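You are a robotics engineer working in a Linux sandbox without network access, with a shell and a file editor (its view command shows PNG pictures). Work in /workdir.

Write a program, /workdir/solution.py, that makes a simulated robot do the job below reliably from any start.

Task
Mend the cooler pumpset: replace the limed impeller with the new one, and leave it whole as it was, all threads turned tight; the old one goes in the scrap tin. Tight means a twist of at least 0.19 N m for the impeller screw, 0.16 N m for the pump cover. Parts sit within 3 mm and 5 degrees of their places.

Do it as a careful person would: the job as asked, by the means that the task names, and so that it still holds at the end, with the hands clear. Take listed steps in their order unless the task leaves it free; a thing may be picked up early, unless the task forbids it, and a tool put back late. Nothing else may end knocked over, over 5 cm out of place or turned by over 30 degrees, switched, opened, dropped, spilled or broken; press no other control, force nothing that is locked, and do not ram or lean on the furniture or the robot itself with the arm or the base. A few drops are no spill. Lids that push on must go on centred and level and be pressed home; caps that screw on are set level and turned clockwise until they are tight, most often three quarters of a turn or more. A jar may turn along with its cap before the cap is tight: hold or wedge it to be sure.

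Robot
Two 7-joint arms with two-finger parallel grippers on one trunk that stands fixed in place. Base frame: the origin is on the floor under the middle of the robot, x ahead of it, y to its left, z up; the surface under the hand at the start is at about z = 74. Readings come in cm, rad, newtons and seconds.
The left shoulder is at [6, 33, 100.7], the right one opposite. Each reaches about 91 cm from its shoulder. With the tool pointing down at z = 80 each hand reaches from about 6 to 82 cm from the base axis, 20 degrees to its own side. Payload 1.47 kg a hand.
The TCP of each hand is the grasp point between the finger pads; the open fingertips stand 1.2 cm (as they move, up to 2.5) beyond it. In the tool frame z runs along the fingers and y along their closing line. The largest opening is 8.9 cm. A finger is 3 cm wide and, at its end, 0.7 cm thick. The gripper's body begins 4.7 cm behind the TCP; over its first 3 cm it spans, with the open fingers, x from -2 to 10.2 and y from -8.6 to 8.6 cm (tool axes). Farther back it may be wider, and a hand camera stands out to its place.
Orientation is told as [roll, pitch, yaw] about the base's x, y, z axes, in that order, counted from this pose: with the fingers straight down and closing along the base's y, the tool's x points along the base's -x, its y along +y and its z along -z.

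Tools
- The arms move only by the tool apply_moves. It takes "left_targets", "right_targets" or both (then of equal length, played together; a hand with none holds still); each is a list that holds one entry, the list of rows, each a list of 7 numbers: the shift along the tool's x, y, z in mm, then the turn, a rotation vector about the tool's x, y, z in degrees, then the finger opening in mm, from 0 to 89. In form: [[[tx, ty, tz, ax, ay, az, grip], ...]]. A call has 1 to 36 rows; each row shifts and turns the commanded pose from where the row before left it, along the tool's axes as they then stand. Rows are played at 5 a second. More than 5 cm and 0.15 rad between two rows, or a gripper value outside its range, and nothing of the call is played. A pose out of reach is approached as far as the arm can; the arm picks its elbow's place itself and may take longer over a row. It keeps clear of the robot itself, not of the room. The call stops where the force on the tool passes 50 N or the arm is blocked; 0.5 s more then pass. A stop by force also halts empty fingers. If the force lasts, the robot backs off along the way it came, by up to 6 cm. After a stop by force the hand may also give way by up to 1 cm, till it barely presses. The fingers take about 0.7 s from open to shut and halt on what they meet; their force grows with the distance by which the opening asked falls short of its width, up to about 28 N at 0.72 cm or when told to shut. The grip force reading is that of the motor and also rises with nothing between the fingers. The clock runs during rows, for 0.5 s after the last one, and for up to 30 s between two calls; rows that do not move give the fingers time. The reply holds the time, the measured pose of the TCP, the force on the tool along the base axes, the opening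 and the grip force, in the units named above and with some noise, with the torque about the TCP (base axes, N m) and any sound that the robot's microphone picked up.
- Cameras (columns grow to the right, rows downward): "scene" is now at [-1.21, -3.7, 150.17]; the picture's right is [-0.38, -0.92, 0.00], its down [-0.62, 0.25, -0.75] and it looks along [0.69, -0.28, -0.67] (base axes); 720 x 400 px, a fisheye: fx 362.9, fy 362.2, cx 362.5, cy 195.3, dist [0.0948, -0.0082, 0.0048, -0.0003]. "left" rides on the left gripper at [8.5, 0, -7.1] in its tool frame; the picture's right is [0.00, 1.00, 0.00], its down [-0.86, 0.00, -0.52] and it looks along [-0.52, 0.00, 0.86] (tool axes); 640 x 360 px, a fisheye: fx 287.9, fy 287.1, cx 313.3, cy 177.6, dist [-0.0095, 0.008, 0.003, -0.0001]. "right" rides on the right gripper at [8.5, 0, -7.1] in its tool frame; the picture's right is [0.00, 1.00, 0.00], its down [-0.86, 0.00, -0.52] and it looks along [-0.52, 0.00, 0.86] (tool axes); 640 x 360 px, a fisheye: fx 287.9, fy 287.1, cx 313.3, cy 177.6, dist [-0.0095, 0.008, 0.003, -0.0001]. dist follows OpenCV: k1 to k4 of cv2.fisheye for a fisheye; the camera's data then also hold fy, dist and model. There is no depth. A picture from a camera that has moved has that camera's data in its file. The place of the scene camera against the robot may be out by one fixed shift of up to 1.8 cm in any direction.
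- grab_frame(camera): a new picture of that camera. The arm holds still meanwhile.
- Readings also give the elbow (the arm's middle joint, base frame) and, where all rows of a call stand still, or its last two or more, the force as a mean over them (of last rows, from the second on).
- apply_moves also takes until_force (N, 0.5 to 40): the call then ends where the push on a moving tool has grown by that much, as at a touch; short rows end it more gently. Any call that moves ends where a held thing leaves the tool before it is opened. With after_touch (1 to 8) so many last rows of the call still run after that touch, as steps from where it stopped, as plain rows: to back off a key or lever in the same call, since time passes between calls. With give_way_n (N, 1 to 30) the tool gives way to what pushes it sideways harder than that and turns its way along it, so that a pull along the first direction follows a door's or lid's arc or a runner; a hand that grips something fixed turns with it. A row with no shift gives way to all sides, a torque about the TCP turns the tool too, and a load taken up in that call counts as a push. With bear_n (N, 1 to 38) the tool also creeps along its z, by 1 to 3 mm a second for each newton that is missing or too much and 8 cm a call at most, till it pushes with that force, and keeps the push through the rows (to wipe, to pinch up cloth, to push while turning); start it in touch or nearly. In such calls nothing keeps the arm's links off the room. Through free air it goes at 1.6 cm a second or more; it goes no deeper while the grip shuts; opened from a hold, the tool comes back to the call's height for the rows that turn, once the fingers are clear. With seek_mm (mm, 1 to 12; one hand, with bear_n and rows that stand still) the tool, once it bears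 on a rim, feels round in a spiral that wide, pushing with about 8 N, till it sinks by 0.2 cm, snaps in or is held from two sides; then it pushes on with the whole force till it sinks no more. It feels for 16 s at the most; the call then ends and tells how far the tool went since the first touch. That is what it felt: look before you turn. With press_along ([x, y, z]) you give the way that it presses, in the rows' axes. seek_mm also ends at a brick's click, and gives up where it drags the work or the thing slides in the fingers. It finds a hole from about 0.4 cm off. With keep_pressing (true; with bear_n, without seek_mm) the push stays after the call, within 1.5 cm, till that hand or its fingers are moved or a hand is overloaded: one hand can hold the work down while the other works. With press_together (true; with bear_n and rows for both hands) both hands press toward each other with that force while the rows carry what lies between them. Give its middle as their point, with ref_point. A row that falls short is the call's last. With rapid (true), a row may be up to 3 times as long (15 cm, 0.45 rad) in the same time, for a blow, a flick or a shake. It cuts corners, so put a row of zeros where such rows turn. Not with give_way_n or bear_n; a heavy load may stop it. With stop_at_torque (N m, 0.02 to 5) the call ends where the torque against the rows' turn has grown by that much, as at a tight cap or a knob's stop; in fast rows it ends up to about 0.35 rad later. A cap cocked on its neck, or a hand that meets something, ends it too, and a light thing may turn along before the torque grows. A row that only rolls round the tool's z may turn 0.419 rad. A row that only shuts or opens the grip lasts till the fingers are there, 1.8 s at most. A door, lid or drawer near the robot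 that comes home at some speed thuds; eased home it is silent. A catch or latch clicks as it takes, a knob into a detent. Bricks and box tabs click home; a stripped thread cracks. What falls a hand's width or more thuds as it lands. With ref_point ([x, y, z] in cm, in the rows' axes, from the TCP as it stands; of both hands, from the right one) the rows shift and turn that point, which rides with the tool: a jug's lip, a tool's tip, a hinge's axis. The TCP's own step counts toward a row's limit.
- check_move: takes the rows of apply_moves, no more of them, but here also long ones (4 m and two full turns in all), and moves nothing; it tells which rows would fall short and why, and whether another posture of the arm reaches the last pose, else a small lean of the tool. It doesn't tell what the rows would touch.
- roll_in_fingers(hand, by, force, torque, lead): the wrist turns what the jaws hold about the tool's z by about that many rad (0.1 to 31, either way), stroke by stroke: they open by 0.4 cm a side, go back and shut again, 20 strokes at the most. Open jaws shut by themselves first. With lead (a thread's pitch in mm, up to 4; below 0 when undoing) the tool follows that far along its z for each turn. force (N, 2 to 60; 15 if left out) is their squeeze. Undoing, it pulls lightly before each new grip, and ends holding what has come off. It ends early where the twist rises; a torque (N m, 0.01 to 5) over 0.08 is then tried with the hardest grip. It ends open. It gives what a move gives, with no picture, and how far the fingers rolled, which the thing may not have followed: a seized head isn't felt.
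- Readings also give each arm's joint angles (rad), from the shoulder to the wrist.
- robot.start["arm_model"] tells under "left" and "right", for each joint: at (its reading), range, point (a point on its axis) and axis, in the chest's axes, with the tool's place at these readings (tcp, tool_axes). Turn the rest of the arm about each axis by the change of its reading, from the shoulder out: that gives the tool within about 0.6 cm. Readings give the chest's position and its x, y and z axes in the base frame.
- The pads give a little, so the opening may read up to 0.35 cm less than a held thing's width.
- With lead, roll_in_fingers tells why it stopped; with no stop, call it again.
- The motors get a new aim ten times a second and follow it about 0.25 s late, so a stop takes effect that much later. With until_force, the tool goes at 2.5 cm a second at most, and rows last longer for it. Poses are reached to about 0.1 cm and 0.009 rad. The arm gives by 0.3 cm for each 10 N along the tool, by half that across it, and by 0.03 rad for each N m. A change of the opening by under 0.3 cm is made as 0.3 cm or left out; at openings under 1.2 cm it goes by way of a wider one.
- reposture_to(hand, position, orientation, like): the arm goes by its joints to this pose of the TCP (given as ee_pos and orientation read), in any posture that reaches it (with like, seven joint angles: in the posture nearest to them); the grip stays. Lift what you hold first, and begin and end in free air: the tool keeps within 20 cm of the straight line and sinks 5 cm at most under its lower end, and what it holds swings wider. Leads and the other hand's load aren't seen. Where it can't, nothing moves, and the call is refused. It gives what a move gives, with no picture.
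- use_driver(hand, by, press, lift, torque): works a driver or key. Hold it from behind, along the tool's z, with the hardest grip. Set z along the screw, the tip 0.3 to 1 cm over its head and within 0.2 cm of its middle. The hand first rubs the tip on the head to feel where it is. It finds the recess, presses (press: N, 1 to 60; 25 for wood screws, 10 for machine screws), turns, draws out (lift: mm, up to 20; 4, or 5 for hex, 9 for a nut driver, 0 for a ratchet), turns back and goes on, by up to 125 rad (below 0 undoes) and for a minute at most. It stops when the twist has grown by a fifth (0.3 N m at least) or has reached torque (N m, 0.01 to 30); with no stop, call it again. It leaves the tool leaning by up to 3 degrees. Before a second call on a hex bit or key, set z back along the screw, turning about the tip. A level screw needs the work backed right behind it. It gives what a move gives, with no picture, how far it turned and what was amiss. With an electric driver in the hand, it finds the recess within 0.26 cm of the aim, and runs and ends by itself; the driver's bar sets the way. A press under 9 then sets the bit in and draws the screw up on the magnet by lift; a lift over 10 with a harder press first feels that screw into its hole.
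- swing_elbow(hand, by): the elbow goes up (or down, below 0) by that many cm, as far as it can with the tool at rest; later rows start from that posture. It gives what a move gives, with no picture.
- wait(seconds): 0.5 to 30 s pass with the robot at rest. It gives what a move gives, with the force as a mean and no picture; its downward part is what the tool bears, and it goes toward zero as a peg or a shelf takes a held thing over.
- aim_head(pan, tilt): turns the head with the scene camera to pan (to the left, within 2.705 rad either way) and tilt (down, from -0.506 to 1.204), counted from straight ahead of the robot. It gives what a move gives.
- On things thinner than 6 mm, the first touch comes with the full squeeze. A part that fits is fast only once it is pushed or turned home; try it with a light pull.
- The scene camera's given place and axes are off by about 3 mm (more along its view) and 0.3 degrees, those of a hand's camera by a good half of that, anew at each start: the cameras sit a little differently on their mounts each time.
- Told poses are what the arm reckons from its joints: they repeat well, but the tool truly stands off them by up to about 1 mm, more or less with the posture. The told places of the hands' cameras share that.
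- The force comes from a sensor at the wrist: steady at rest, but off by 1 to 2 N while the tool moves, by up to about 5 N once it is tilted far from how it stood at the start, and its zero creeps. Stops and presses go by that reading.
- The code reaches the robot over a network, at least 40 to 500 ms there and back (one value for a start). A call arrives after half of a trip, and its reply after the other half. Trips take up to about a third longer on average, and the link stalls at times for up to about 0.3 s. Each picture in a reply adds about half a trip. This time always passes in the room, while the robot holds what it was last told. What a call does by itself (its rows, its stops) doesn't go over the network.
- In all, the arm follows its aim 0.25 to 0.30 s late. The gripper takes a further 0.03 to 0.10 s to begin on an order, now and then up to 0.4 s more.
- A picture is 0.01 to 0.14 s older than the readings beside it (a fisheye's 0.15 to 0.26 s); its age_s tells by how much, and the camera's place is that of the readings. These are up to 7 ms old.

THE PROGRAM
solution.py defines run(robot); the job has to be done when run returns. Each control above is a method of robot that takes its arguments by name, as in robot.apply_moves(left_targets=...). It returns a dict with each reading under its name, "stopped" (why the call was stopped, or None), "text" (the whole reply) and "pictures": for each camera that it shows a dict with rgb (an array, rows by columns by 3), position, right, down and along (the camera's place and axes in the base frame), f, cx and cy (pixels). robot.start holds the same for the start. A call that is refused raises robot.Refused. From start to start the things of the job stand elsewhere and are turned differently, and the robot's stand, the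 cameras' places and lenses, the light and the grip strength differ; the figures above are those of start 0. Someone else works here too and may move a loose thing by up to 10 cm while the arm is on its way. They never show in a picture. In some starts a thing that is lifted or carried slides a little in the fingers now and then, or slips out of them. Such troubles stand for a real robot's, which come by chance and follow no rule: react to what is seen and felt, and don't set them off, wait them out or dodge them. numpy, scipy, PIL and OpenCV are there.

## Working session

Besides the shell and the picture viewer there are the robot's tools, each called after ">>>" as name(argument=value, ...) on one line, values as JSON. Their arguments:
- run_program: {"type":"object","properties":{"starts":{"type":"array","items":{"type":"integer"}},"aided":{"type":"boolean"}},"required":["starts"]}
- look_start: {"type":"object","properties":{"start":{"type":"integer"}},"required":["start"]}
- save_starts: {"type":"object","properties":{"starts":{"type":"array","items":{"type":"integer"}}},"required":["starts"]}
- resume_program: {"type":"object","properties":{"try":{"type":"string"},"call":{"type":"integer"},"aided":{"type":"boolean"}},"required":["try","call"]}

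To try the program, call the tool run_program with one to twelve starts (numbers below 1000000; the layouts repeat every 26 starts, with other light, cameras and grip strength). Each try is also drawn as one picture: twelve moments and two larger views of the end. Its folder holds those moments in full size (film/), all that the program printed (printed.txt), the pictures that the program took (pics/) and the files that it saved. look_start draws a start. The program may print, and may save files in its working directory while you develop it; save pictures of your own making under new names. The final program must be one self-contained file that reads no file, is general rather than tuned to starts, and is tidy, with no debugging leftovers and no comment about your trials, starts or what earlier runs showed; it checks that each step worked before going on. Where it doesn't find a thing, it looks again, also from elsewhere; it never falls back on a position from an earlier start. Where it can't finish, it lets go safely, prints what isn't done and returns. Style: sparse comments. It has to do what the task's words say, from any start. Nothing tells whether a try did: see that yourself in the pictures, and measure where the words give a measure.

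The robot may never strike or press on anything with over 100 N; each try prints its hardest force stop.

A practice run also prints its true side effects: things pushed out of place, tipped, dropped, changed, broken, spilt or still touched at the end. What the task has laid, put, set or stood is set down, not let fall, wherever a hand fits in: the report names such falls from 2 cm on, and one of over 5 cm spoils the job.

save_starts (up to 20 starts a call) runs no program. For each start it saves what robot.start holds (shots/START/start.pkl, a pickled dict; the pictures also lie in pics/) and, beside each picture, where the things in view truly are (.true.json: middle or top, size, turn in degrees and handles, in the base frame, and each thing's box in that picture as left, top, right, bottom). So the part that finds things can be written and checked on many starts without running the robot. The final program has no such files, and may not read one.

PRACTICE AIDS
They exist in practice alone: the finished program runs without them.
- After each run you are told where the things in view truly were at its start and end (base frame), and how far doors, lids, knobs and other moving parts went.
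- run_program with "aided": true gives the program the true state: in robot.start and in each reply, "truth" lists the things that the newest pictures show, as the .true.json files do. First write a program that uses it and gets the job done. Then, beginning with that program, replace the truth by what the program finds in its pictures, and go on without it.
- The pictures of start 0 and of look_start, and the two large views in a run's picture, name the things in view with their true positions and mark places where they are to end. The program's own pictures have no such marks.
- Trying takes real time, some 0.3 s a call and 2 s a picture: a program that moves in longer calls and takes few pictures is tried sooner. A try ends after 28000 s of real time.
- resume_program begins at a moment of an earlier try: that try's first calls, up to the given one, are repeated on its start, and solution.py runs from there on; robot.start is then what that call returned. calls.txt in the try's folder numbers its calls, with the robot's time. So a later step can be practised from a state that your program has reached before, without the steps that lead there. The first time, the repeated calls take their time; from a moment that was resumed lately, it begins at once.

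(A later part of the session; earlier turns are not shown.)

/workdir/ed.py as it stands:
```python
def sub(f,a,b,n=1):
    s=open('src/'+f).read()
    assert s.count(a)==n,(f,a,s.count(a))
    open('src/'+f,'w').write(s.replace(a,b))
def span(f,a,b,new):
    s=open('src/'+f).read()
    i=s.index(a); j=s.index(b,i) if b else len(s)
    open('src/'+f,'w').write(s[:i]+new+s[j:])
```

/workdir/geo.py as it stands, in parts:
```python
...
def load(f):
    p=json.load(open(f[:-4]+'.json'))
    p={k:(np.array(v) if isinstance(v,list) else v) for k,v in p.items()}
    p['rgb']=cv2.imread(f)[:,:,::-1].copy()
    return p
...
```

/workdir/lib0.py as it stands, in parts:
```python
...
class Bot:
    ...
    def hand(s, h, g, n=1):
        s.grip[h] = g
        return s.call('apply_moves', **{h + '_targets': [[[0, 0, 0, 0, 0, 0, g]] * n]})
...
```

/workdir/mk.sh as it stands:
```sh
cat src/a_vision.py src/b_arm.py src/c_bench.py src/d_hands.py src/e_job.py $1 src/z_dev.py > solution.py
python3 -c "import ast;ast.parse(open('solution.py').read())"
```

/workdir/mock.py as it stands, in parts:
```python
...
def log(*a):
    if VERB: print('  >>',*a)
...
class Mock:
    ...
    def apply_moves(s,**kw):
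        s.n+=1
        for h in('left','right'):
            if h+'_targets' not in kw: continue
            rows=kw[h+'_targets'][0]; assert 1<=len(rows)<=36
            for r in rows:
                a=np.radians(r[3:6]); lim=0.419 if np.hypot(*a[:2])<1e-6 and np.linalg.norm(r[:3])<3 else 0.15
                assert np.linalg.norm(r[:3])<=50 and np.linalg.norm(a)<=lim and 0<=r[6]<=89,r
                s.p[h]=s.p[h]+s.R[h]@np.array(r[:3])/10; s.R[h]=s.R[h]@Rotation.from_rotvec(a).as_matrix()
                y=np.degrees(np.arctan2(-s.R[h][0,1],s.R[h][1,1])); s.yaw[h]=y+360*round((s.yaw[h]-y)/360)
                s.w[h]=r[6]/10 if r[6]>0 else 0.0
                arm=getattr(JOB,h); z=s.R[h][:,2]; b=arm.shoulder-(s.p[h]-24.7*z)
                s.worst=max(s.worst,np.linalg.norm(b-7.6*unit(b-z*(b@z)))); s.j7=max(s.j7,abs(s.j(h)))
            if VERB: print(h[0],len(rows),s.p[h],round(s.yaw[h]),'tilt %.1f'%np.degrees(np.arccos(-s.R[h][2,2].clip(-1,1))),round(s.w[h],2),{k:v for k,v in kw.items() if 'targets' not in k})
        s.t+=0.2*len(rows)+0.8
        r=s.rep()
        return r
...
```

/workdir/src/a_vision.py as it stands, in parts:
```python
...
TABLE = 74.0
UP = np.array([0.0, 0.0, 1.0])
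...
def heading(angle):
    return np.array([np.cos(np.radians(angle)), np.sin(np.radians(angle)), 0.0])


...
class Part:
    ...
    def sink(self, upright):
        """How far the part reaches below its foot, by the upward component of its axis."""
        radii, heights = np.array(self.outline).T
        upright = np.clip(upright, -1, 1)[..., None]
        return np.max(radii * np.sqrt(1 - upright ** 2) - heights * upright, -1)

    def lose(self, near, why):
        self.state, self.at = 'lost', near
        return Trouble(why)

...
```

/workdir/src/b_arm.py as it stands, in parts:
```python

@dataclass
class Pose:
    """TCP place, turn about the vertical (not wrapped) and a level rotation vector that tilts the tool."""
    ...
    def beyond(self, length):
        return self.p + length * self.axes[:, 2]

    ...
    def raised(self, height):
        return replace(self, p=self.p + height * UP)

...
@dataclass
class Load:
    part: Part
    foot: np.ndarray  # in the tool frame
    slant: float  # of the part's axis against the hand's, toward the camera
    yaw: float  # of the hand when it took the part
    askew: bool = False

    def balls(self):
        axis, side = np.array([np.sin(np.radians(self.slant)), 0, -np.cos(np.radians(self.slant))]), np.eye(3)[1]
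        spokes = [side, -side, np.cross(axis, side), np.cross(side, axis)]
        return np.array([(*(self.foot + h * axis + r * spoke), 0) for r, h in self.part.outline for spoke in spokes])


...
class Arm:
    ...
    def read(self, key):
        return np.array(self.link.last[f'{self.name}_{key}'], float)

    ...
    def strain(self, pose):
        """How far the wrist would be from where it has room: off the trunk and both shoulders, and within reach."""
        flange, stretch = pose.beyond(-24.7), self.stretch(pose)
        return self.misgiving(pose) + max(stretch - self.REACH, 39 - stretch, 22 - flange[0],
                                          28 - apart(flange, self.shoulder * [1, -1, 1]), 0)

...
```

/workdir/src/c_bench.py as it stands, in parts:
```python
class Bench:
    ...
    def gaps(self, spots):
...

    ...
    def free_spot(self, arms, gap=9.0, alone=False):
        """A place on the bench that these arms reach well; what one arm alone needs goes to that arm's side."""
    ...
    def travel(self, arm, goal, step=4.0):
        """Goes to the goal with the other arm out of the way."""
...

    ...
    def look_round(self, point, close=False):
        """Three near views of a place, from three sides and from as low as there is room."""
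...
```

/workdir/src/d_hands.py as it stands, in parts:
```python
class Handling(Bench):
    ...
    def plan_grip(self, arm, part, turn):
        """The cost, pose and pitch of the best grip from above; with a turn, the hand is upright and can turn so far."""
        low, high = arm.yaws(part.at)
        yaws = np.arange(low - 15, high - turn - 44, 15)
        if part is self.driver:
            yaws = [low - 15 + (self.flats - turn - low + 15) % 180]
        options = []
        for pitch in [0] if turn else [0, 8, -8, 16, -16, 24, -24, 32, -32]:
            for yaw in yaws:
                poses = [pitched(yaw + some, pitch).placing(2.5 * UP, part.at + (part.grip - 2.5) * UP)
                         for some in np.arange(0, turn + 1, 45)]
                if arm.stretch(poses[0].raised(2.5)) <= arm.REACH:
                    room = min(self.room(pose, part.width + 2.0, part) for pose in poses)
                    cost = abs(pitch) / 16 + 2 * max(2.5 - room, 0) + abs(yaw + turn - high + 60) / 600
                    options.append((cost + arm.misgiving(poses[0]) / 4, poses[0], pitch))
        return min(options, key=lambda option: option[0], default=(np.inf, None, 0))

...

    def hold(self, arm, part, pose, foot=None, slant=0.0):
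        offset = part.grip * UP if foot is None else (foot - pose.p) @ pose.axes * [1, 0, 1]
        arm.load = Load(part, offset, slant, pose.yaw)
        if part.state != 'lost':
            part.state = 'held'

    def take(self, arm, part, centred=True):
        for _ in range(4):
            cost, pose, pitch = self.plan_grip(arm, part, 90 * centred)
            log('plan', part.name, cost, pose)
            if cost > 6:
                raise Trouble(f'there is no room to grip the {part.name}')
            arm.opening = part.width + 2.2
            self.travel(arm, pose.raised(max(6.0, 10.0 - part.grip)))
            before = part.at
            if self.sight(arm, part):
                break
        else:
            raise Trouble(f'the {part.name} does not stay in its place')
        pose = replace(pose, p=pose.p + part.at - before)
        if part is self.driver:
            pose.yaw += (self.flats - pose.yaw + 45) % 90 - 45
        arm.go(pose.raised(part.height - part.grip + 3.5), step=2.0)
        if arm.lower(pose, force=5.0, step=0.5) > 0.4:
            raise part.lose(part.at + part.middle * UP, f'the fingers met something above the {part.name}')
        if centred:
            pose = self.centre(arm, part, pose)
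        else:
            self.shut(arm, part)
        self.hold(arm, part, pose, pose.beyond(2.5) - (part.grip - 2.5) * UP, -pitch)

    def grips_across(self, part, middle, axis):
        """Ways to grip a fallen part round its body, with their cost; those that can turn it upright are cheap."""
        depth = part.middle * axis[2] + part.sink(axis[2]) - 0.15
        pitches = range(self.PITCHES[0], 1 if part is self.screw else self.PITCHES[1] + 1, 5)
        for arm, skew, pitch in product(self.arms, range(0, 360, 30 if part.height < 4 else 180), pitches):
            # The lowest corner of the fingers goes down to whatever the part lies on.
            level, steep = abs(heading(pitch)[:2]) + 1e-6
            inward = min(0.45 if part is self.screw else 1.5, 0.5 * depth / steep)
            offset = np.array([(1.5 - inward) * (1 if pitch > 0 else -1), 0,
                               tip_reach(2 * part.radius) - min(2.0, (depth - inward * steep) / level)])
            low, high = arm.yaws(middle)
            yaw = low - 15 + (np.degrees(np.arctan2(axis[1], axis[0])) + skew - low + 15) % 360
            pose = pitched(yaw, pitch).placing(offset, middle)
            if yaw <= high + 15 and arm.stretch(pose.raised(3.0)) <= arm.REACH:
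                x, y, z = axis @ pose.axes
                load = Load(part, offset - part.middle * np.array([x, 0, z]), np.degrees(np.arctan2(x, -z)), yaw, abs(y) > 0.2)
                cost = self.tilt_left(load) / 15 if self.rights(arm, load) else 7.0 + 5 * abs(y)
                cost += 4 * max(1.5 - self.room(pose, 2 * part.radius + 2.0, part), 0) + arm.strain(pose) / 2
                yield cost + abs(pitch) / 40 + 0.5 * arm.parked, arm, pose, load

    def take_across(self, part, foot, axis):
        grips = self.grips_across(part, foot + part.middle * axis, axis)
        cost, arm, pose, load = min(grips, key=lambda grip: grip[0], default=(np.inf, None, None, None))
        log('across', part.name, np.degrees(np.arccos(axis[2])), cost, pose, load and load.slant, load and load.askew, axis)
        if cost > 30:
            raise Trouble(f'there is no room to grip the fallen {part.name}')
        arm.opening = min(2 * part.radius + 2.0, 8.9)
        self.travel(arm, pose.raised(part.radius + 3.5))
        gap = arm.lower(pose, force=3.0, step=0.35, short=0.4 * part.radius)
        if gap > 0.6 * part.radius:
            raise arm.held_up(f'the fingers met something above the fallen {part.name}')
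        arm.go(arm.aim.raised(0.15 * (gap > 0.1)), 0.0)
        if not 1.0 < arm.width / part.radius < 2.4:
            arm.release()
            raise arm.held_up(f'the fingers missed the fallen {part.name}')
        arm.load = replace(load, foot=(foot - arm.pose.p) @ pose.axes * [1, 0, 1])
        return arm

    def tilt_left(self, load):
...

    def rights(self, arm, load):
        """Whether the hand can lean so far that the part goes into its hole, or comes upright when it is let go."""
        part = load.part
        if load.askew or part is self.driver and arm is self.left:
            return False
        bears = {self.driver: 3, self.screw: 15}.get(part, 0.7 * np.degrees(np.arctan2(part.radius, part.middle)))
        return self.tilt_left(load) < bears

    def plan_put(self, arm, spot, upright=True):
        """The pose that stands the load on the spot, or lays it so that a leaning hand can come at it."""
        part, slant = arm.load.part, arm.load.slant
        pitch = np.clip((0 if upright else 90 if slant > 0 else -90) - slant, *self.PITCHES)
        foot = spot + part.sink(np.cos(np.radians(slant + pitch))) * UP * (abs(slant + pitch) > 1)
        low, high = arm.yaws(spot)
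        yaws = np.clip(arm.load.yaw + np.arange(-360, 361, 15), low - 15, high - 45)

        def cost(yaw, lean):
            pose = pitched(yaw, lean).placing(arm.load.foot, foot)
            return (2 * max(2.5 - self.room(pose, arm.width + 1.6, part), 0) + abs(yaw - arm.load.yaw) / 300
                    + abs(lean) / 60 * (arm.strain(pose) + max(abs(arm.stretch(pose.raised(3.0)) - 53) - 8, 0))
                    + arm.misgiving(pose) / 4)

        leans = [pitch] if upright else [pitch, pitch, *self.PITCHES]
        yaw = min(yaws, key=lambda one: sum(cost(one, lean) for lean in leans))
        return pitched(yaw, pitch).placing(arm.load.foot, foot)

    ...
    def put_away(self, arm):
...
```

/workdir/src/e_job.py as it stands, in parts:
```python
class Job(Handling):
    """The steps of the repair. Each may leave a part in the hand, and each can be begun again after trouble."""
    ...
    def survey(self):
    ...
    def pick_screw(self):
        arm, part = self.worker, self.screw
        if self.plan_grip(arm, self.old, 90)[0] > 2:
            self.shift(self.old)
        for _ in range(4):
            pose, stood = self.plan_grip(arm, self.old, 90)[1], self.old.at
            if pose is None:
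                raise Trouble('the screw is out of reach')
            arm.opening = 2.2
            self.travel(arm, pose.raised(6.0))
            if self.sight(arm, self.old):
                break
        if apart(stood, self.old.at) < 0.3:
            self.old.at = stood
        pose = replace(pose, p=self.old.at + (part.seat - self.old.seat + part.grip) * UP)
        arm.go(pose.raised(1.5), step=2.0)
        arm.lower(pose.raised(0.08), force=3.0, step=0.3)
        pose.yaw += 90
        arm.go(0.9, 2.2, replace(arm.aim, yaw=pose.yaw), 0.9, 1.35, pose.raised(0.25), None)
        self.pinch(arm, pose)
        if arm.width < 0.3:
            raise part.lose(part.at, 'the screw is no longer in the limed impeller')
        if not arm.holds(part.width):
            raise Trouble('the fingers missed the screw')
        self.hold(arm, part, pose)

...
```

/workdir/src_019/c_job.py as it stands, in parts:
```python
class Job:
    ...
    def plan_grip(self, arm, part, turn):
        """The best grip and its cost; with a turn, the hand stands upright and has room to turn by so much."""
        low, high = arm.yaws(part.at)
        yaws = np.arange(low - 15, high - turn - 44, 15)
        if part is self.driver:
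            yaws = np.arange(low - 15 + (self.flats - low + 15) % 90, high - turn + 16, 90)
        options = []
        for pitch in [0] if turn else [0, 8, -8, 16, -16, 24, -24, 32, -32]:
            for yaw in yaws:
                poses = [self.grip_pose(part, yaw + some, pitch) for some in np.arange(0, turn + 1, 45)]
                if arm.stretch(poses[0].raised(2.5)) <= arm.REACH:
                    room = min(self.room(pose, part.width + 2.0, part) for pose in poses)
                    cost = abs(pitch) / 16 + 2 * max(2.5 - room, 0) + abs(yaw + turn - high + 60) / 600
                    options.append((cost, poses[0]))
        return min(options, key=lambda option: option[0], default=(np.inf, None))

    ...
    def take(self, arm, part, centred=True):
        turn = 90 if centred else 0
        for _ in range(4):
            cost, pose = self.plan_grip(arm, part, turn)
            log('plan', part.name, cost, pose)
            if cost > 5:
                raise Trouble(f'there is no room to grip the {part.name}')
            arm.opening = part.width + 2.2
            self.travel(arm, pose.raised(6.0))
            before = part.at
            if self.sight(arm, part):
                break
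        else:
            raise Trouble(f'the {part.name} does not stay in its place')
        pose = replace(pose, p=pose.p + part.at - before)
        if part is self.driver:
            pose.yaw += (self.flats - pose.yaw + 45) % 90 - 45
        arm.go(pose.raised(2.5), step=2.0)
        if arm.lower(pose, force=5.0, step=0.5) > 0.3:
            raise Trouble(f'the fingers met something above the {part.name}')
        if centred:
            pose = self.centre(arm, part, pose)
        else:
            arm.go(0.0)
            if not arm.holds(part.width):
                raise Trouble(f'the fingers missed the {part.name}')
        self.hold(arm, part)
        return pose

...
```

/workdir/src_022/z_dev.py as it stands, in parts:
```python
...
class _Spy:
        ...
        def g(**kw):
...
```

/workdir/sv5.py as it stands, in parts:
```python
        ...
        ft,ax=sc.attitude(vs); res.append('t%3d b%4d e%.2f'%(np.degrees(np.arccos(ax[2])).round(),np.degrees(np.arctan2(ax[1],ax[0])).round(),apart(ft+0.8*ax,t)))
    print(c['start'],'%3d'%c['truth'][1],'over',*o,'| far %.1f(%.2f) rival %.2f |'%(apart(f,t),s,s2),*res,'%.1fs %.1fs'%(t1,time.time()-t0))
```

```bash
cd /workdir && python3 - <<'EOF'
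from ed import *
span('b_arm.py',"@dataclass\nclass Load:","    def balls(",'''class Load:
    """How a part lies in the hand. The slant of its axis counts from the hand's, toward the camera."""

    def __init__(self, part, pose, foot, axis=UP):
        self.part, self.yaw = part, pose.yaw
        self.foot = (foot - pose.p) @ pose.axes * [1, 0, 1]
        x, y, z = axis @ pose.axes
        self.slant, self.skew = np.degrees(np.arctan2(x, -z)), abs(y)

''')
D='d_hands.py'
span(D,"    def hold(","    def take(",'''    def hold(self, arm, part, pose):
        arm.load, part.state = Load(part, pose, pose.beyond(2.5) - (part.grip - 2.5) * UP), 'held'

''')
sub(D,"self.hold(arm, part, pose, pose.beyond(2.5) - (part.grip - 2.5) * UP, -pitch)","self.hold(arm, part, pose)")
sub(D,"cost, pose, pitch = self.plan_grip","cost, pose = self.plan_grip")
sub(D,"poses[0]) / 4, poses[0], pitch))","poses[0]) / 4, poses[0]))")
sub(D,"default=(np.inf, None, 0))","default=(np.inf, None))")
sub(D,"The cost, pose and pitch of the best","The cost and pose of the best")
sub(D,"def grips_across(self, part, middle, axis):","def grips_across(self, part, foot, axis):")
sub(D,"        depth = part.middle * axis[2] + part.sink(axis[2]) - 0.15\n","        middle, depth = foot + part.middle * axis, part.middle * axis[2] + part.sink(axis[2]) - 0.15\n")
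span(D,"                x, y, z = axis @ pose.axes","                cost += 4","""                load = Load(part, pose, foot, axis)
                cost = self.tilt_left(load) / 15 if self.rights(arm, load) else 7.0 + 5 * load.skew
""")
sub(D,"0.5 * arm.parked, arm, pose, load","0.5 * arm.parked, arm, pose")
span(D,"        grips = self.grips_across","        if cost > 30","""        grips = self.grips_across(part, foot, axis)
        cost, arm, pose = min(grips, key=lambda grip: grip[0], default=(np.inf, None, None))
        log('across', part.name, np.degrees(np.arccos(axis[2])), cost, pose, pose and Load(part, pose, foot, axis).slant, pose and Load(part, pose, foot, axis).skew)
""")
sub(D,"arm.load = replace(load, foot=(foot - arm.pose.p) @ pose.axes * [1, 0, 1])","arm.load = Load(part, replace(pose, p=arm.pose.p), foot, axis)")
sub(D,"if load.askew or","if load.skew > 0.2 or")
s=open('mock.py').read().replace("if r[6]>0 else 0.0","if r[6]>0 else 0.31"); open('mock.py','w').write(s)
EOF
sh mk.sh && python3 mock.py 2>&1 | tail -8; tail -25 mock.py
```

```text
18 [ 51 -24] [(50, -8), (58, -16), (50, 6)] t 542 calls 173 pics 14 stretch 64.40 j7 2.62 
19 [ 54 -11] [(58, -28), (58, -42), (50, 0), (50, 12)] t 560 calls 180 pics 15 stretch 64.40 j7 2.95 
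20 [50 -6] [(58, -18), (58, -32), (50, 4)] t 542 calls 173 pics 14 stretch 64.40 j7 2.62 
21 [ 70 -23] [(58, -28), (50, -10), (52, 4), (40, 4)] t 568 calls 183 pics 15 stretch 62.43 j7 2.62 
22 [ 72 -18] [(56, -22), (50, -8), (50, 4)] t 531 calls 170 pics 14 stretch 64.21 j7 2.88 
23 [ 71 -21] [(58, -28), (50, -10), (52, 4), (40, 4)] t 561 calls 180 pics 15 stretch 64.38 j7 2.62 
24 [ 38 -13] [(58, -18), (50, -8), (50, 4)] t 532 calls 170 pics 14 stretch 64.40 j7 2.62 
25 [50 -6] [(58, -28), (58, -42), (52, 4)] t 537 calls 173 pics 14 stretch 62.43 j7 2.62 
Job.feel_top=ft
Job.pinch=lambda s,a,p:(a.go(p,0.0),0.0)[1]
_st=Job.stroke
def st(s,p,a,**o):
    t,_=_st(s,p,a,**o); return t,(a==140 or p is s.screw)
Job.stroke=st
_fs=Job.free_spot
def fs(s,*a,**k):
    p=_fs(s,*a,**k); s.spots.append((int(p[0]),int(p[1]))); return p
Job.free_spot=fs
ji=Job.__init__
def init(self,r):
    global JOB; JOB=self; ji(self,r); self.spots=[]
Job.__init__=init
for s in ([int(sys.argv[1])] if VERB else range(26)):
    d=pickle.load(open(f'shots/{s}/start.pkl','rb'))
    T={}
    for c in ['scene','left','right']:
        for t in json.load(open(f'shots/{s}/pics/000_{c}.true.json'))['things']: T[t['name']]=t
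    c=np.array(T['pump strainer']['centre'])
    TR={'strainer':c,'new impeller':T['new impeller']['centre'],'screwdriver':c+[4,-27,0],'scrap tin':T['kpump scrap']['top']}
    M=Mock(d)
    try: run(M); e=''
    except Trouble as t: e=t
    print(s,np.int32(TR['new impeller'][:2]),JOB.spots,'t %.0f calls %d pics %d stretch %.2f j7 %.2f'%(M.t,M.n,M.pics,M.worst,M.j7),e)
```

```bash
cd /workdir && cat > src/t_drops.py <<'EOF'


_go, _job = Arm.go, run
_plan = {}

def go(self, *moves, **options):
    load = self.load
    if load and len(moves) > 5 and not options.get('empty') and _plan.get(load.part.name):
        if _plan[load.part.name].pop(0):
            poses = [m for m in moves if m is not None]
            k = int(_plan['rng'].uniform(0.15, 0.75) * len(poses))
            _go(self, *poses[:k + 1], **options)
            log('DROP', load.part.name, self.pose.p)
            _go(self, min(self.width + 2.5, 8.9), poses[min(k + 1, len(poses) - 1)], None, None, **options)
            raise load.part.lose(np.append(self.pose.p[:2], TABLE + 2), 'dropped on purpose')
    return _go(self, *moves, **options)

Arm.go = go

def run(robot):
    rng = _plan['rng'] = np.random.default_rng(int(abs(robot.start['left_ee_pos'][0] * 1000 + robot.start['right_ee_pos'][2] * 37000)))
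    _plan['screw'] = [1]
    for name in rng.choice(['strainer', 'cover', 'limed impeller', 'new impeller', 'screwdriver'], 2, replace=False):
        _plan[name] = [0, 1] if rng.random() < 0.4 and name != 'new impeller' else [1]
    log('PLAN', _plan)
    _job(robot)
EOF
sh mk.sh src/t_drops.py && cat > mock2.py <<'EOF'
# exercises the recovery planners on made-up poses
import sys,time
sys.argv=sys.argv[:1]
src=open('mock.py').read().split("for s in ([int")[0]
exec(src)
rng=np.random.default_rng(1)
for s in (0,4,17):
    d=pickle.load(open(f'shots/{s}/start.pkl','rb')); T={}
    for c in ['scene','left','right']:
        for t in json.load(open(f'shots/{s}/pics/000_{c}.true.json'))['things']: T[t['name']]=t
    c=np.array(T['pump strainer']['centre'])
    TR={'strainer':c,'new impeller':T['new impeller']['centre'],'screwdriver':c+[4,-27,0],'scrap tin':T['kpump scrap']['top']}
    for name,tilts in (('screw',(61,133,180)),('cover',(90,125,180)),('strainer',(90,142)),('driver',(97,)),('old',(110,180))):
      for tilt in tilts:
        M=Mock(d); job=Job(M); job.survey(); part=getattr(job,name)
        job.old.state,job.old.at='laid',job.free_spot(job.arms)
        while True:
            p=np.array([rng.uniform(35,75),rng.uniform(-45,40),74])
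            if job.gaps(p[None])[0]>part.radius: break
        axis=np.sin(np.radians(tilt))*heading(rng.uniform(0,360))+np.cos(np.radians(tilt))*UP
        foot=p+part.sink(axis[2])*UP; part.state,part.at='lost',foot+part.middle*axis
        t0=time.time(); out=''
        try:
            job.look_round(part.at,close=part is job.screw); t1=time.time()-t0
            cost,arm,pose=min(job.grips_across(part,foot,axis),key=lambda g:g[0])
            arm.opening=3.0; job.travel(arm,pose.raised(4)); arm.go(pose,0.0); arm.load=L=Load(part,pose,foot,axis)
            out='cost %.1f slant %d skew %.1f %s rights %s'%(cost,L.slant,L.skew,arm.name,job.rights(arm,L))
            job.put_away(arm); out+=' -> %s strain %.1f'%(arm.aim.p.round(),arm.strain(arm.aim))
        except Trouble as t: out+=' TROUBLE %s'%t
        print(s,name,tilt,p[:2].round(),out,'%.1fs %.1fs'%(t1,time.time()-t0))
EOF
python3 mock2.py
```

```text
0 screw 61 [55. 36.] cost 0.0 slant 61 skew 0.0 left rights True -> [49. -7. 81.] strain 0.0 0.2s 0.4s
0 screw 133 [ 73. -18.] cost 8.2 slant -117 skew 0.0 right rights False -> [ 56. -45.  78.] strain 0.0 0.2s 0.5s
0 screw 180 [ 57. -43.] cost 7.0 slant -180 skew 0.0 right rights False -> [ 56. -43.  77.] strain 0.0 0.2s 0.4s
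0 cover 90 [ 57. -17.] cost 1.0 slant 70 skew 0.0 right rights True -> [ 56. -44.  79.] strain 0.0 0.2s 0.4s
0 cover 125 [ 40. -11.] cost 2.8 slant 95 skew 0.0 left rights True -> [62. 37. 80.] strain 0.0 0.2s 0.5s
0 cover 180 [45. 19.] cost 7.3 slant 170 skew 0.0 left rights False -> [63. 35. 81.] strain 0.0 0.2s 0.5s
0 strainer 90 [54. 38.] cost 0.6 slant 65 skew 0.0 left rights True -> [62. 36. 79.] strain 0.0 0.2s 0.3s
0 strainer 142 [ 46. -31.] cost 7.3 slant 131 skew 0.0 right rights False -> [ 57. -40.  79.] strain 0.0 0.1s 0.3s
0 driver 97 [ 56. -35.] cost 4.6 slant 66 skew 0.0 right rights True -> [ 69. -33.  88.] strain 0.0 0.1s 0.3s
0 old 110 [ 72. -42.] cost 1.8 slant 80 skew 0.0 right rights True -> [42. -1. 77.] strain 0.0 0.3s 0.5s
0 old 180 [ 53. -40.] cost 7.0 slant -180 skew 0.0 right rights False -> [42. -2. 78.] strain 0.0 0.1s 0.5s
4 screw 61 [45. 26.] cost 0.5 slant 61 skew 0.0 right rights True -> [ 53. -11.  81.] strain 0.0 0.2s 0.5s
4 screw 133 [55. 19.] cost 7.0 slant -133 skew 0.0 left rights False -> [40. -5. 78.] strain 0.0 0.2s 0.4s
4 screw 180 [ 66. -29.] cost 7.0 slant 180 skew 0.0 right rights False -> [40. 12. 78.] strain 0.0 0.2s 0.4s
4 cover 90 [ 43. -38.] cost 0.6 slant 65 skew 0.0 right rights True -> [40. 12. 79.] strain 0.0 0.1s 0.4s
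4 cover 125 [ 54. -22.] cost 7.1 slant 130 skew 0.0 right rights False -> [39. 13. 81.] strain 0.0 0.1s 0.5s
4 cover 180 [44.  9.] cost 7.1 slant 175 skew 0.0 left rights False -> [39. -5. 81.] strain 0.0 0.2s 0.5s
4 strainer 90 [ 74. -32.] cost 9.9 slant -40 skew 0.0 right rights True -> [39. 12. 79.] strain 0.0 0.3s 0.4s
4 strainer 142 [71. -9.] cost 16.3 slant -142 skew 0.0 right rights False -> [42.  9. 79.] strain 0.0 0.3s 0.5s
4 driver 97 [36. 12.] cost 7.0 slant -97 skew 0.0 right rights False -> [44.  6. 81.] strain 0.0 0.2s 0.3s
4 old 110 [ 61. -24.] cost 1.8 slant 80 skew 0.0 right rights True -> [ 52. -15.  77.] strain 0.0 0.2s 0.4s
4 old 180 [43. 26.] cost 7.5 slant 160 skew 0.0 left rights False -> [ 40. -10.  78.] strain 0.0 0.2s 0.5s
17 screw 61 [ 68. -31.] cost 0.2 slant 66 skew 0.0 right rights True -> [54. -7. 81.] strain 0.0 0.2s 0.4s
17 screw 133 [48. 14.] cost 7.3 slant 133 skew 0.0 left rights False -> [50. 10. 79.] strain 0.0 0.2s 0.4s
17 screw 180 [ 51. -45.] cost 7.0 slant -180 skew 0.0 right rights False -> [ 56. -37.  77.] strain 0.0 0.2s 0.4s
17 cover 90 [ 52. -36.] cost 2.2 slant 95 skew 0.0 right rights True -> [ 56. -37.  80.] strain 0.0 0.1s 0.4s
17 cover 125 [50. 17.] cost 3.2 slant 95 skew 0.0 left rights True -> [50. 10. 80.] strain 0.0 0.2s 0.4s
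17 cover 180 [52. 29.] cost 7.1 slant -180 skew 0.0 left rights False -> [50.  9. 81.] strain 0.0 0.2s 0.4s
17 strainer 90 [ 57. -28.] cost 0.8 slant 70 skew 0.0 right rights True -> [ 56. -36.  79.] strain 0.0 0.1s 0.3s
17 strainer 142 [ 45. -23.] cost 7.3 slant 131 skew 0.0 right rights False -> [ 56. -32.  79.] strain 0.0 0.2s 0.3s
17 driver 97 [45. 20.] cost 1.4 slant 66 skew 0.0 right rights True -> [ 73. -41.  88.] strain 0.0 0.1s 0.4s
17 old 110 [ 40. -13.] cost 2.0 slant 85 skew 0.0 left rights True -> [51. -1. 78.] strain 0.0 0.1s 0.5s
17 old 180 [62. -6.] cost 7.0 slant 180 skew 0.0 right rights False -> [50. -2. 77.] strain 0.0 0.2s 0.6s
```

```bash
cd /workdir && python3 - <<'EOF'
from ed import *
D='d_hands.py'
sub(D,"""                cost = self.tilt_left(load) / 15 if self.rights(arm, load) else 7.0 + 5 * load.skew
""","""                cost = self.tilt_left(load) / 15 if self.rights(arm, load) else 5 + self.tilt_left(load) / 30 + 5 * load.skew
""")
sub(D,"pitch = np.clip((0 if upright else 90 if slant > 0 else -90) - slant, *self.PITCHES)","pitch = np.clip(np.sign(slant) * (0 if upright else 60 if part is self.screw else 90) - slant, *self.PITCHES)")
sub('b_arm.py',"np.arctan2(x, -z)","np.arctan2(x + 1e-6, -z)")
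EOF
sh mk.sh src/t_drops.py && python3 mock2.py | grep -E "screw|TROUBLE" && python3 mock.py | tail -2
```

```text
0 screw 61 [55. 36.] cost 0.0 slant 61 skew 0.0 left rights True -> [49. -7. 81.] strain 0.0 0.1s 0.4s
0 screw 133 [ 73. -18.] cost 9.1 slant -118 skew 0.0 right rights False -> [ 56. -45.  78.] strain 0.0 0.2s 0.5s
0 screw 180 [ 57. -43.] cost 8.8 slant 179 skew 0.0 right rights False -> [ 56. -45.  78.] strain 0.0 0.2s 0.4s
4 screw 61 [45. 26.] cost 0.5 slant 61 skew 0.0 right rights True -> [ 53. -11.  81.] strain 0.0 0.1s 0.4s
4 screw 133 [55. 19.] cost 7.3 slant 132 skew 0.0 left rights False -> [40. -4. 78.] strain 0.0 0.2s 0.4s
4 screw 180 [ 66. -29.] cost 8.8 slant 179 skew 0.0 right rights False -> [40. 12. 78.] strain 0.0 0.2s 0.4s
17 screw 61 [ 68. -31.] cost 0.2 slant 66 skew 0.0 right rights True -> [54. -7. 81.] strain 0.0 0.2s 0.4s
17 screw 133 [48. 14.] cost 7.6 slant 132 skew 0.0 left rights False -> [50. 10. 78.] strain 0.0 0.2s 0.4s
17 screw 180 [ 51. -45.] cost 8.8 slant 179 skew 0.0 right rights False -> [ 56. -37.  78.] strain 0.0 0.2s 0.4s
24 [ 38 -13] [(58, -18), (50, -8), (50, 4)] t 540 calls 173 pics 14 stretch 64.40 j7 2.62 
25 [50 -6] [(58, -28), (58, -42), (52, 4)] t 537 calls 173 pics 14 stretch 62.43 j7 2.62 
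```

>>> run_program(starts=[338,342,345,347,350,351,354,355,357,359,360,362], aided=true)

```text
start 338: the program ran to its end; ended at 857 s after 340 calls; force stops 0; side effects: none; picture: runs/023_start338/film.png
truly, at the start (base frame, cm): new impeller middle [43.8, -19.0, 75.4], turned -116.0 degrees; pump cover middle [65.0, -5.0, 90.6], turned -90.0 degrees; pump strainer middle [65.0, -5.0, 91.3], turned -90.0 degrees; kpump scrap top [58.9, 13.1, 74.4], turned -75.0 degrees; scrap tin middle [58.9, 13.1, 75.6], turned -75.0 degrees
truly, at the end (base frame, cm): new impeller middle [65.0, -5.0, 90.3], turned -69.0 degrees; pump cover middle [51.6, -7.8, 75.9], turned 36.0 degrees; pump strainer middle [56.0, -22.0, 77.8], turned -148.0 degrees; limed impeller middle [46.0, 2.0, 75.4], turned -116.0 degrees; kpump scrap top [58.8, 13.2, 74.4], turned -75.0 degrees; stubby screwdriver middle [69.0, -31.6, 79.5], turned 92.0 degrees
Trouble: dropped on purpose.
Trouble: dropped on purpose.
Trouble: dropped on purpose.
Trouble: the screw does not sit on the pump.
Trouble: the right arm did not get where it should.
Trouble: the right arm did not get where it should.
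Trouble: the right arm did not get where it should.
Trouble: the right arm did not get where it should.
Trouble: the left arm did not get where it should.
Trouble: the left arm did not get where it should.
Not done: fit screw, tighten screw, fit cover, fit strainer, scrap old, stand back

start 342: the program ran to its end; ended at 874 s after 329 calls; force stops 0; side effects: kpump cover is still touched; picture: runs/023_start342/film.png
truly, at the start (base frame, cm): new impeller middle [51.9, 1.9, 75.4], turned 11.0 degrees; pump cover middle [65.0, 5.0, 90.6], turned -90.0 degrees; pump strainer middle [65.0, 5.0, 91.3], turned -90.0 degrees; kpump scrap top [67.1, 35.4, 74.4], turned -121.0 degrees
truly, at the end (base frame, cm): new impeller middle [65.0, 5.0, 90.3], turned -175.0 degrees; impeller screw middle [65.0, 5.0, 91.4], turned -112.0 degrees; pump cover middle [19.0, 34.5, 73.5], turned 101.0 degrees; pump strainer middle [56.0, 22.0, 77.8], turned -122.0 degrees; limed impeller middle [51.8, -9.8, 75.4], turned -152.0 degrees; kpump scrap top [67.1, 35.4, 74.4], turned -121.0 degrees; scrap tin middle [67.1, 35.4, 75.6], turned -121.0 degrees; stubby screwdriver middle [69.0, -21.6, 79.5], turned 90.0 degrees
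Trouble: dropped on purpose.
Trouble: the fingers missed the screw.
Trouble: dropped on purpose.
Trouble: a place is out of reach of the right arm.
Trouble: a place is out of reach of the right arm.
Trouble: a place is out of reach of the right arm.
Trouble: a place is out of reach of the right arm.
Trouble: a place is out of reach of the right arm.
Trouble: a place is out of reach of the right arm.
Trouble: a place is out of reach of the right arm.
Not done: fit cover, fit strainer, scrap old, stand back

start 345: the program ran to its end; ended at 1185 s after 470 calls; force stops 0; side effects: none; picture: runs/023_start345/film.png
truly, at the start (base frame, cm): new impeller middle [59.7, -23.2, 75.4], turned -57.0 degrees; pump cover middle [65.0, -10.0, 90.6], turned -90.0 degrees; pump strainer middle [65.0, -10.0, 91.3], turned -90.0 degrees; kpump scrap top [65.3, 20.6, 74.4], turned -98.0 degrees
truly, at the end (base frame, cm): pump cover middle [65.0, -10.0, 90.6], turned 97.0 degrees; pump strainer middle [65.0, -10.0, 91.3], turned -64.0 degrees; limed impeller middle [65.8, 22.4, 75.8], turned -131.0 degrees; kpump scrap top [65.3, 20.6, 74.4], turned -98.0 degrees; stubby screwdriver middle [69.0, -36.6, 79.5], turned 89.0 degrees; scrap tin middle [65.3, 20.6, 75.6], turned -98.0 degrees
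Trouble: dropped on purpose.
Trouble: the new impeller is not to be found.
Trouble: the fingers missed the screw.
Trouble: dropped on purpose.
Trouble: the screw has not run in.
Trouble: dropped on purpose.

start 347: the program ran to its end; ended at 356 s after 149 calls; force stops 2, the hardest at 152 N; side effects: none; picture: runs/023_start347/film.png
truly, at the start (base frame, cm): new impeller middle [53.0, -20.1, 75.4], turned -168.0 degrees; pump cover middle [65.0, 0.0, 90.6], turned -90.0 degrees; pump strainer middle [65.0, 0.0, 91.3], turned -90.0 degrees; kpump scrap top [74.1, 22.4, 74.4], turned -123.0 degrees
truly, at the end (base frame, cm): new impeller middle [53.0, -20.1, 75.4], turned -168.0 degrees; pump strainer middle [44.1, -0.1, 77.8], turned -167.0 degrees; limed impeller middle [65.0, 0.0, 90.3], turned -90.0 degrees; kpump scrap top [74.1, 22.4, 74.4], turned -123.0 degrees; stubby screwdriver middle [72.9, 3.4, 75.7], turned -101.0 degrees; scrap tin middle [74.1, 22.4, 75.6], turned -123.0 degrees; leaflet middle [96.4, 23.6, 87.3], turned -85.0 degrees
Trouble: dropped on purpose.
Trouble: the screwdriver slipped out of the fingers.
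Trouble: the fingers met something above the fallen screwdriver.
Trouble: the right arm did not get where it should.
Trouble: the right arm did not get where it should.
Trouble: the right arm did not get where it should.
Trouble: the right arm did not get where it should.
Trouble: the right arm did not get where it should.
Trouble: the right arm did not get where it should.
Not done: remove impeller, fit impeller, fit screw, tighten screw, fit cover, fit strainer, scrap old, stand back

start 350: the program ran to its end; ended at 1509 s after 687 calls; force stops 0; side effects: none; picture: runs/023_start350/film.png
truly, at the start (base frame, cm): new impeller middle [70.2, -17.4, 75.4], turned -94.0 degrees; pump cover middle [65.0, -5.0, 90.6], turned -90.0 degrees; pump strainer middle [65.0, -5.0, 91.3], turned -90.0 degrees; kpump scrap top [64.8, 19.2, 74.4], turned -70.0 degrees
truly, at the end (base frame, cm): new impeller middle [70.2, -17.4, 75.4], turned -94.0 degrees; impeller screw middle [65.0, -5.0, 91.4], turned 47.0 degrees; pump cover middle [50.0, -8.0, 75.9], turned 50.0 degrees; pump strainer middle [56.1, -22.1, 77.8], turned -148.0 degrees; limed impeller middle [65.0, -5.0, 90.3], turned -90.0 degrees; kpump scrap top [64.8, 19.2, 74.4], turned -70.0 degrees
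Trouble: dropped on purpose.
Trouble: the screwdriver is not to be found.
Trouble: the screwdriver is not to be found.
Trouble: the screwdriver is not to be found.
Trouble: the screwdriver is not to be found.
Trouble: the screwdriver is not to be found.
Trouble: the screwdriver is not to be found.
Trouble: the screwdriver is not to be found.
Not done: remove impeller, fit impeller, fit screw, tighten screw, fit cover, fit strainer, scrap old, stand back

start 351: the program ran to its end; ended at 1364 s after 458 calls; force stops 1, the hardest at 50 N; side effects: none; picture: runs/023_start351/film.png
truly, at the start (base frame, cm): new impeller middle [77.3, -19.0, 75.4], turned -41.0 degrees; pump cover middle [65.0, -10.0, 90.6], turned -90.0 degrees; pump strainer middle [65.0, -10.0, 91.3], turned -90.0 degrees; kpump scrap top [71.9, 15.9, 74.4], turned -69.0 degrees
truly, at the end (base frame, cm): new impeller middle [65.0, -10.0, 90.3], turned 14.0 degrees; impeller screw middle [49.5, -9.9, 76.5], turned -126.0 degrees; pump cover middle [56.0, -28.0, 75.9], turned -59.0 degrees; pump strainer middle [45.5, 1.7, 77.8], turned -148.0 degrees; limed impeller middle [49.9, -10.0, 75.4], turned 170.0 degrees; kpump scrap top [71.9, 15.9, 74.4], turned -69.0 degrees; stubby screwdriver middle [69.1, -36.6, 79.5], turned 91.0 degrees
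Trouble: dropped on purpose.
Trouble: the right arm did not get where it should.
Trouble: the strainer slipped out of the fingers.
Trouble: the strainer slipped out of the fingers.
Trouble: dropped on purpose.
Trouble: dropped on purpose.
Trouble: the screw is not to be found.
Trouble: the right arm did not get where it should.
Trouble: the right arm did not get where it should.
Trouble: the right arm did not get where it should.
Trouble: the right arm did not get where it should.
Trouble: the right arm did not get where it should.
Trouble: the screw is not to be found.
Not done: fit screw, tighten screw, fit cover, fit strainer, scrap old, stand back

start 354: the program ran to its end; ended at 845 s after 339 calls; force stops 0; side effects: none; picture: runs/023_start354/film.png
truly, at the start (base frame, cm): new impeller middle [46.9, -6.5, 75.4], turned 101.0 degrees; pump cover middle [65.0, 5.0, 90.6], turned -90.0 degrees; pump strainer middle [65.0, 5.0, 91.3], turned -90.0 degrees; kpump scrap top [63.0, 30.2, 74.4], turned -121.0 degrees
truly, at the end (base frame, cm): new impeller middle [65.0, 5.0, 90.3], turned -94.0 degrees; pump cover middle [54.0, 17.9, 75.9], turned 53.0 degrees; pump strainer middle [49.9, 8.0, 77.8], turned -140.0 degrees; limed impeller middle [52.0, -8.0, 75.4], turned 84.0 degrees; kpump scrap top [63.0, 30.2, 74.4], turned -121.0 degrees; scrap tin middle [63.0, 30.2, 75.6], turned -121.0 degrees; stubby screwdriver middle [69.0, -21.6, 79.5], turned 89.0 degrees
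Trouble: dropped on purpose.
Trouble: dropped on purpose.
Trouble: there is no room to grip the new impeller.
Trouble: the screw is no longer in the limed impeller.
Trouble: the left arm did not get where it should.
Trouble: the right arm did not get where it should.
Trouble: the right arm did not get where it should.
Trouble: the right arm did not get where it should.
Trouble: the right arm did not get where it should.
Trouble: the right arm did not get where it should.
Trouble: the right arm did not get where it should.
Not done: fit screw, tighten screw, fit cover, fit strainer, scrap old, stand back

start 355: the program ran to its end; ended at 295 s after 110 calls; force stops 0; side effects: none; picture: runs/023_start355/film.png
truly, at the start (base frame, cm): new impeller middle [57.2, -18.2, 75.4], turned -148.0 degrees; pump cover middle [70.0, -15.0, 90.6], turned -90.0 degrees; pump strainer middle [70.0, -15.0, 91.3], turned -90.0 degrees; kpump scrap top [73.9, 15.6, 74.4], turned -99.0 degrees
truly, at the end (base frame, cm): new impeller middle [57.2, -18.2, 75.4], turned -148.0 degrees; impeller screw middle [70.0, -15.0, 91.4], turned 29.0 degrees; pump cover middle [70.0, -15.0, 91.2], turned 28.0 degrees; pump strainer middle [50.1, -1.9, 77.8], turned 132.0 degrees; kpump scrap top [73.9, 15.6, 74.4], turned -99.0 degrees; stubby screwdriver middle [74.0, -41.6, 79.5], turned 90.0 degrees; scrap tin middle [73.9, 15.6, 75.6], turned -99.0 degrees; leaflet middle [96.3, 19.2, 87.3], turned -97.0 degrees
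Trouble: dropped on purpose.
Trouble: dropped on purpose.
Trouble: the screw does not sit on the pump.
TypeError: unsupported operand type(s) for +: 'NoneType' and 'float'

start 357: the program ran to its end; ended at 2209 s after 914 calls; force stops 0; side effects: none; picture: runs/023_start357/film.png
truly, at the start (base frame, cm): new impeller middle [54.2, -11.1, 75.4], turned -137.0 degrees; pump cover middle [65.0, -10.0, 90.6], turned -90.0 degrees; pump strainer middle [65.0, -10.0, 91.3], turned -90.0 degrees; kpump scrap top [77.7, 14.9, 74.4], turned -91.0 degrees
truly, at the end (base frame, cm): new impeller middle [65.0, -10.0, 90.3], turned 103.0 degrees; impeller screw middle [51.8, -8.1, 74.8], turned -145.0 degrees; pump cover middle [56.0, -28.0, 75.9], turned 32.0 degrees; pump strainer middle [46.0, 6.0, 77.8], turned -144.0 degrees; limed impeller middle [50.0, -7.9, 75.4], turned -179.0 degrees; kpump scrap top [77.7, 14.9, 74.4], turned -91.0 degrees; stubby screwdriver middle [68.8, -37.3, 79.5], turned -118.0 degrees
Trouble: dropped on purpose.
Trouble: dropped on purpose.
Trouble: dropped on purpose.
Trouble: the screw is not to be found.
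Trouble: the screw is not to be found.
Trouble: the screw is not to be found.
Trouble: the screw is not to be found.
Trouble: the screw is not to be found.
Trouble: the screw is not to be found.
Trouble: the screw is not to be found.
Not done: fit screw, tighten screw, fit cover, fit strainer, scrap old, stand back

start 359: the program ran to its end; ended at 547 s after 173 calls; force stops 2, the hardest at 51 N; side effects: kpump worn was dropped, not set down; picture: runs/023_start359/film.png
truly, at the start (base frame, cm): new impeller middle [70.3, -23.3, 75.4], turned -123.0 degrees; pump cover middle [65.0, -10.0, 90.6], turned -90.0 degrees; pump strainer middle [65.0, -10.0, 91.3], turned -90.0 degrees; kpump scrap top [63.6, 25.3, 74.4], turned -67.0 degrees
truly, at the end (base frame, cm): new impeller middle [70.3, -23.3, 75.4], turned -123.0 degrees; pump cover middle [47.4, -12.3, 75.9], turned 41.0 degrees; pump strainer middle [56.1, -27.8, 77.8], turned -150.0 degrees; limed impeller middle [59.4, -6.0, 77.2], turned -82.0 degrees; kpump scrap top [63.6, 25.3, 74.4], turned -67.0 degrees; stubby screwdriver middle [69.0, -36.6, 79.5], turned 91.0 degrees; scrap tin middle [63.6, 25.3, 75.6], turned -67.0 degrees
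Trouble: dropped on purpose.
Trouble: dropped on purpose.
Trouble: the right arm did not get where it should.
Trouble: the right arm did not get where it should.
Trouble: the fingers met something above the fallen limed impeller.
Trouble: the fingers met something above the fallen limed impeller.
Trouble: the fingers met something above the fallen limed impeller.
Trouble: the fingers met something above the fallen limed impeller.
Trouble: the fingers met something above the fallen limed impeller.
Not done: fit impeller, fit screw, tighten screw, fit cover, fit strainer, scrap old, stand back

start 360: the program ran to its end; ended at 1667 s after 684 calls; force stops 0; side effects: none; picture: runs/023_start360/film.png
truly, at the start (base frame, cm): new impeller middle [72.7, -18.1, 75.4], turned 6.0 degrees; pump cover middle [65.0, -5.0, 90.6], turned -90.0 degrees; pump strainer middle [65.0, -5.0, 91.3], turned -90.0 degrees; kpump scrap top [73.5, 27.4, 74.4], turned -93.0 degrees
truly, at the end (base frame, cm): new impeller middle [65.0, -5.0, 90.3], turned 157.0 degrees; impeller screw middle [53.7, -40.9, 74.5], turned -98.0 degrees; pump cover middle [50.0, -7.9, 75.9], turned 49.0 degrees; pump strainer middle [58.5, -17.7, 77.8], turned -157.0 degrees; limed impeller middle [50.0, 4.0, 75.4], turned -115.0 degrees; kpump scrap top [73.5, 27.4, 74.4], turned -93.0 degrees; stubby screwdriver middle [69.0, -31.6, 79.5], turned 93.0 degrees; scrap tin middle [73.5, 27.4, 75.6], turned -93.0 degrees
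Trouble: dropped on purpose.
Trouble: dropped on purpose.
Trouble: dropped on purpose.
Trouble: the screw does not come upright.
Trouble: the screw does not come upright.
Trouble: the screw does not come upright.
Trouble: the screw slipped out of the fingers.
Trouble: the screw does not come upright.
Trouble: the screw slipped out of the fingers.
Trouble: the screw slipped out of the fingers.
Not done: fit screw, tighten screw, fit cover, fit strainer, scrap old, stand back

start 362: the program ran to its end; ended at 321 s after 124 calls; force stops 0; side effects: none; picture: runs/023_start362/film.png
truly, at the start (base frame, cm): new impeller middle [38.5, -13.6, 75.4], turned 10.0 degrees; pump cover middle [65.0, 0.0, 90.6], turned -90.0 degrees; pump strainer middle [65.0, 0.0, 91.3], turned -90.0 degrees; kpump scrap top [69.0, 19.2, 74.4], turned -57.0 degrees
truly, at the end (base frame, cm): new impeller middle [38.5, -13.6, 75.4], turned 10.0 degrees; pump cover middle [49.9, -3.9, 75.9], turned 53.0 degrees; pump strainer middle [54.0, -15.9, 77.8], turned -141.0 degrees; limed impeller middle [65.0, 0.0, 90.3], turned -90.0 degrees; kpump scrap top [69.0, 19.2, 74.4], turned -57.0 degrees
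Trouble: dropped on purpose.
Trouble: the fingers met something above the fallen screwdriver.
Trouble: the fingers met something above the fallen screwdriver.
Trouble: the fingers met something above the fallen screwdriver.
Trouble: the fingers met something above the fallen screwdriver.
Trouble: the fingers met something above the fallen screwdriver.
Trouble: the fingers met something above the fallen screwdriver.
Trouble: the fingers met something above the fallen screwdriver.
Not done: loosen screw, remove impeller, fit impeller, fit screw, tighten screw, fit cover, fit strainer, scrap old, stand back
```

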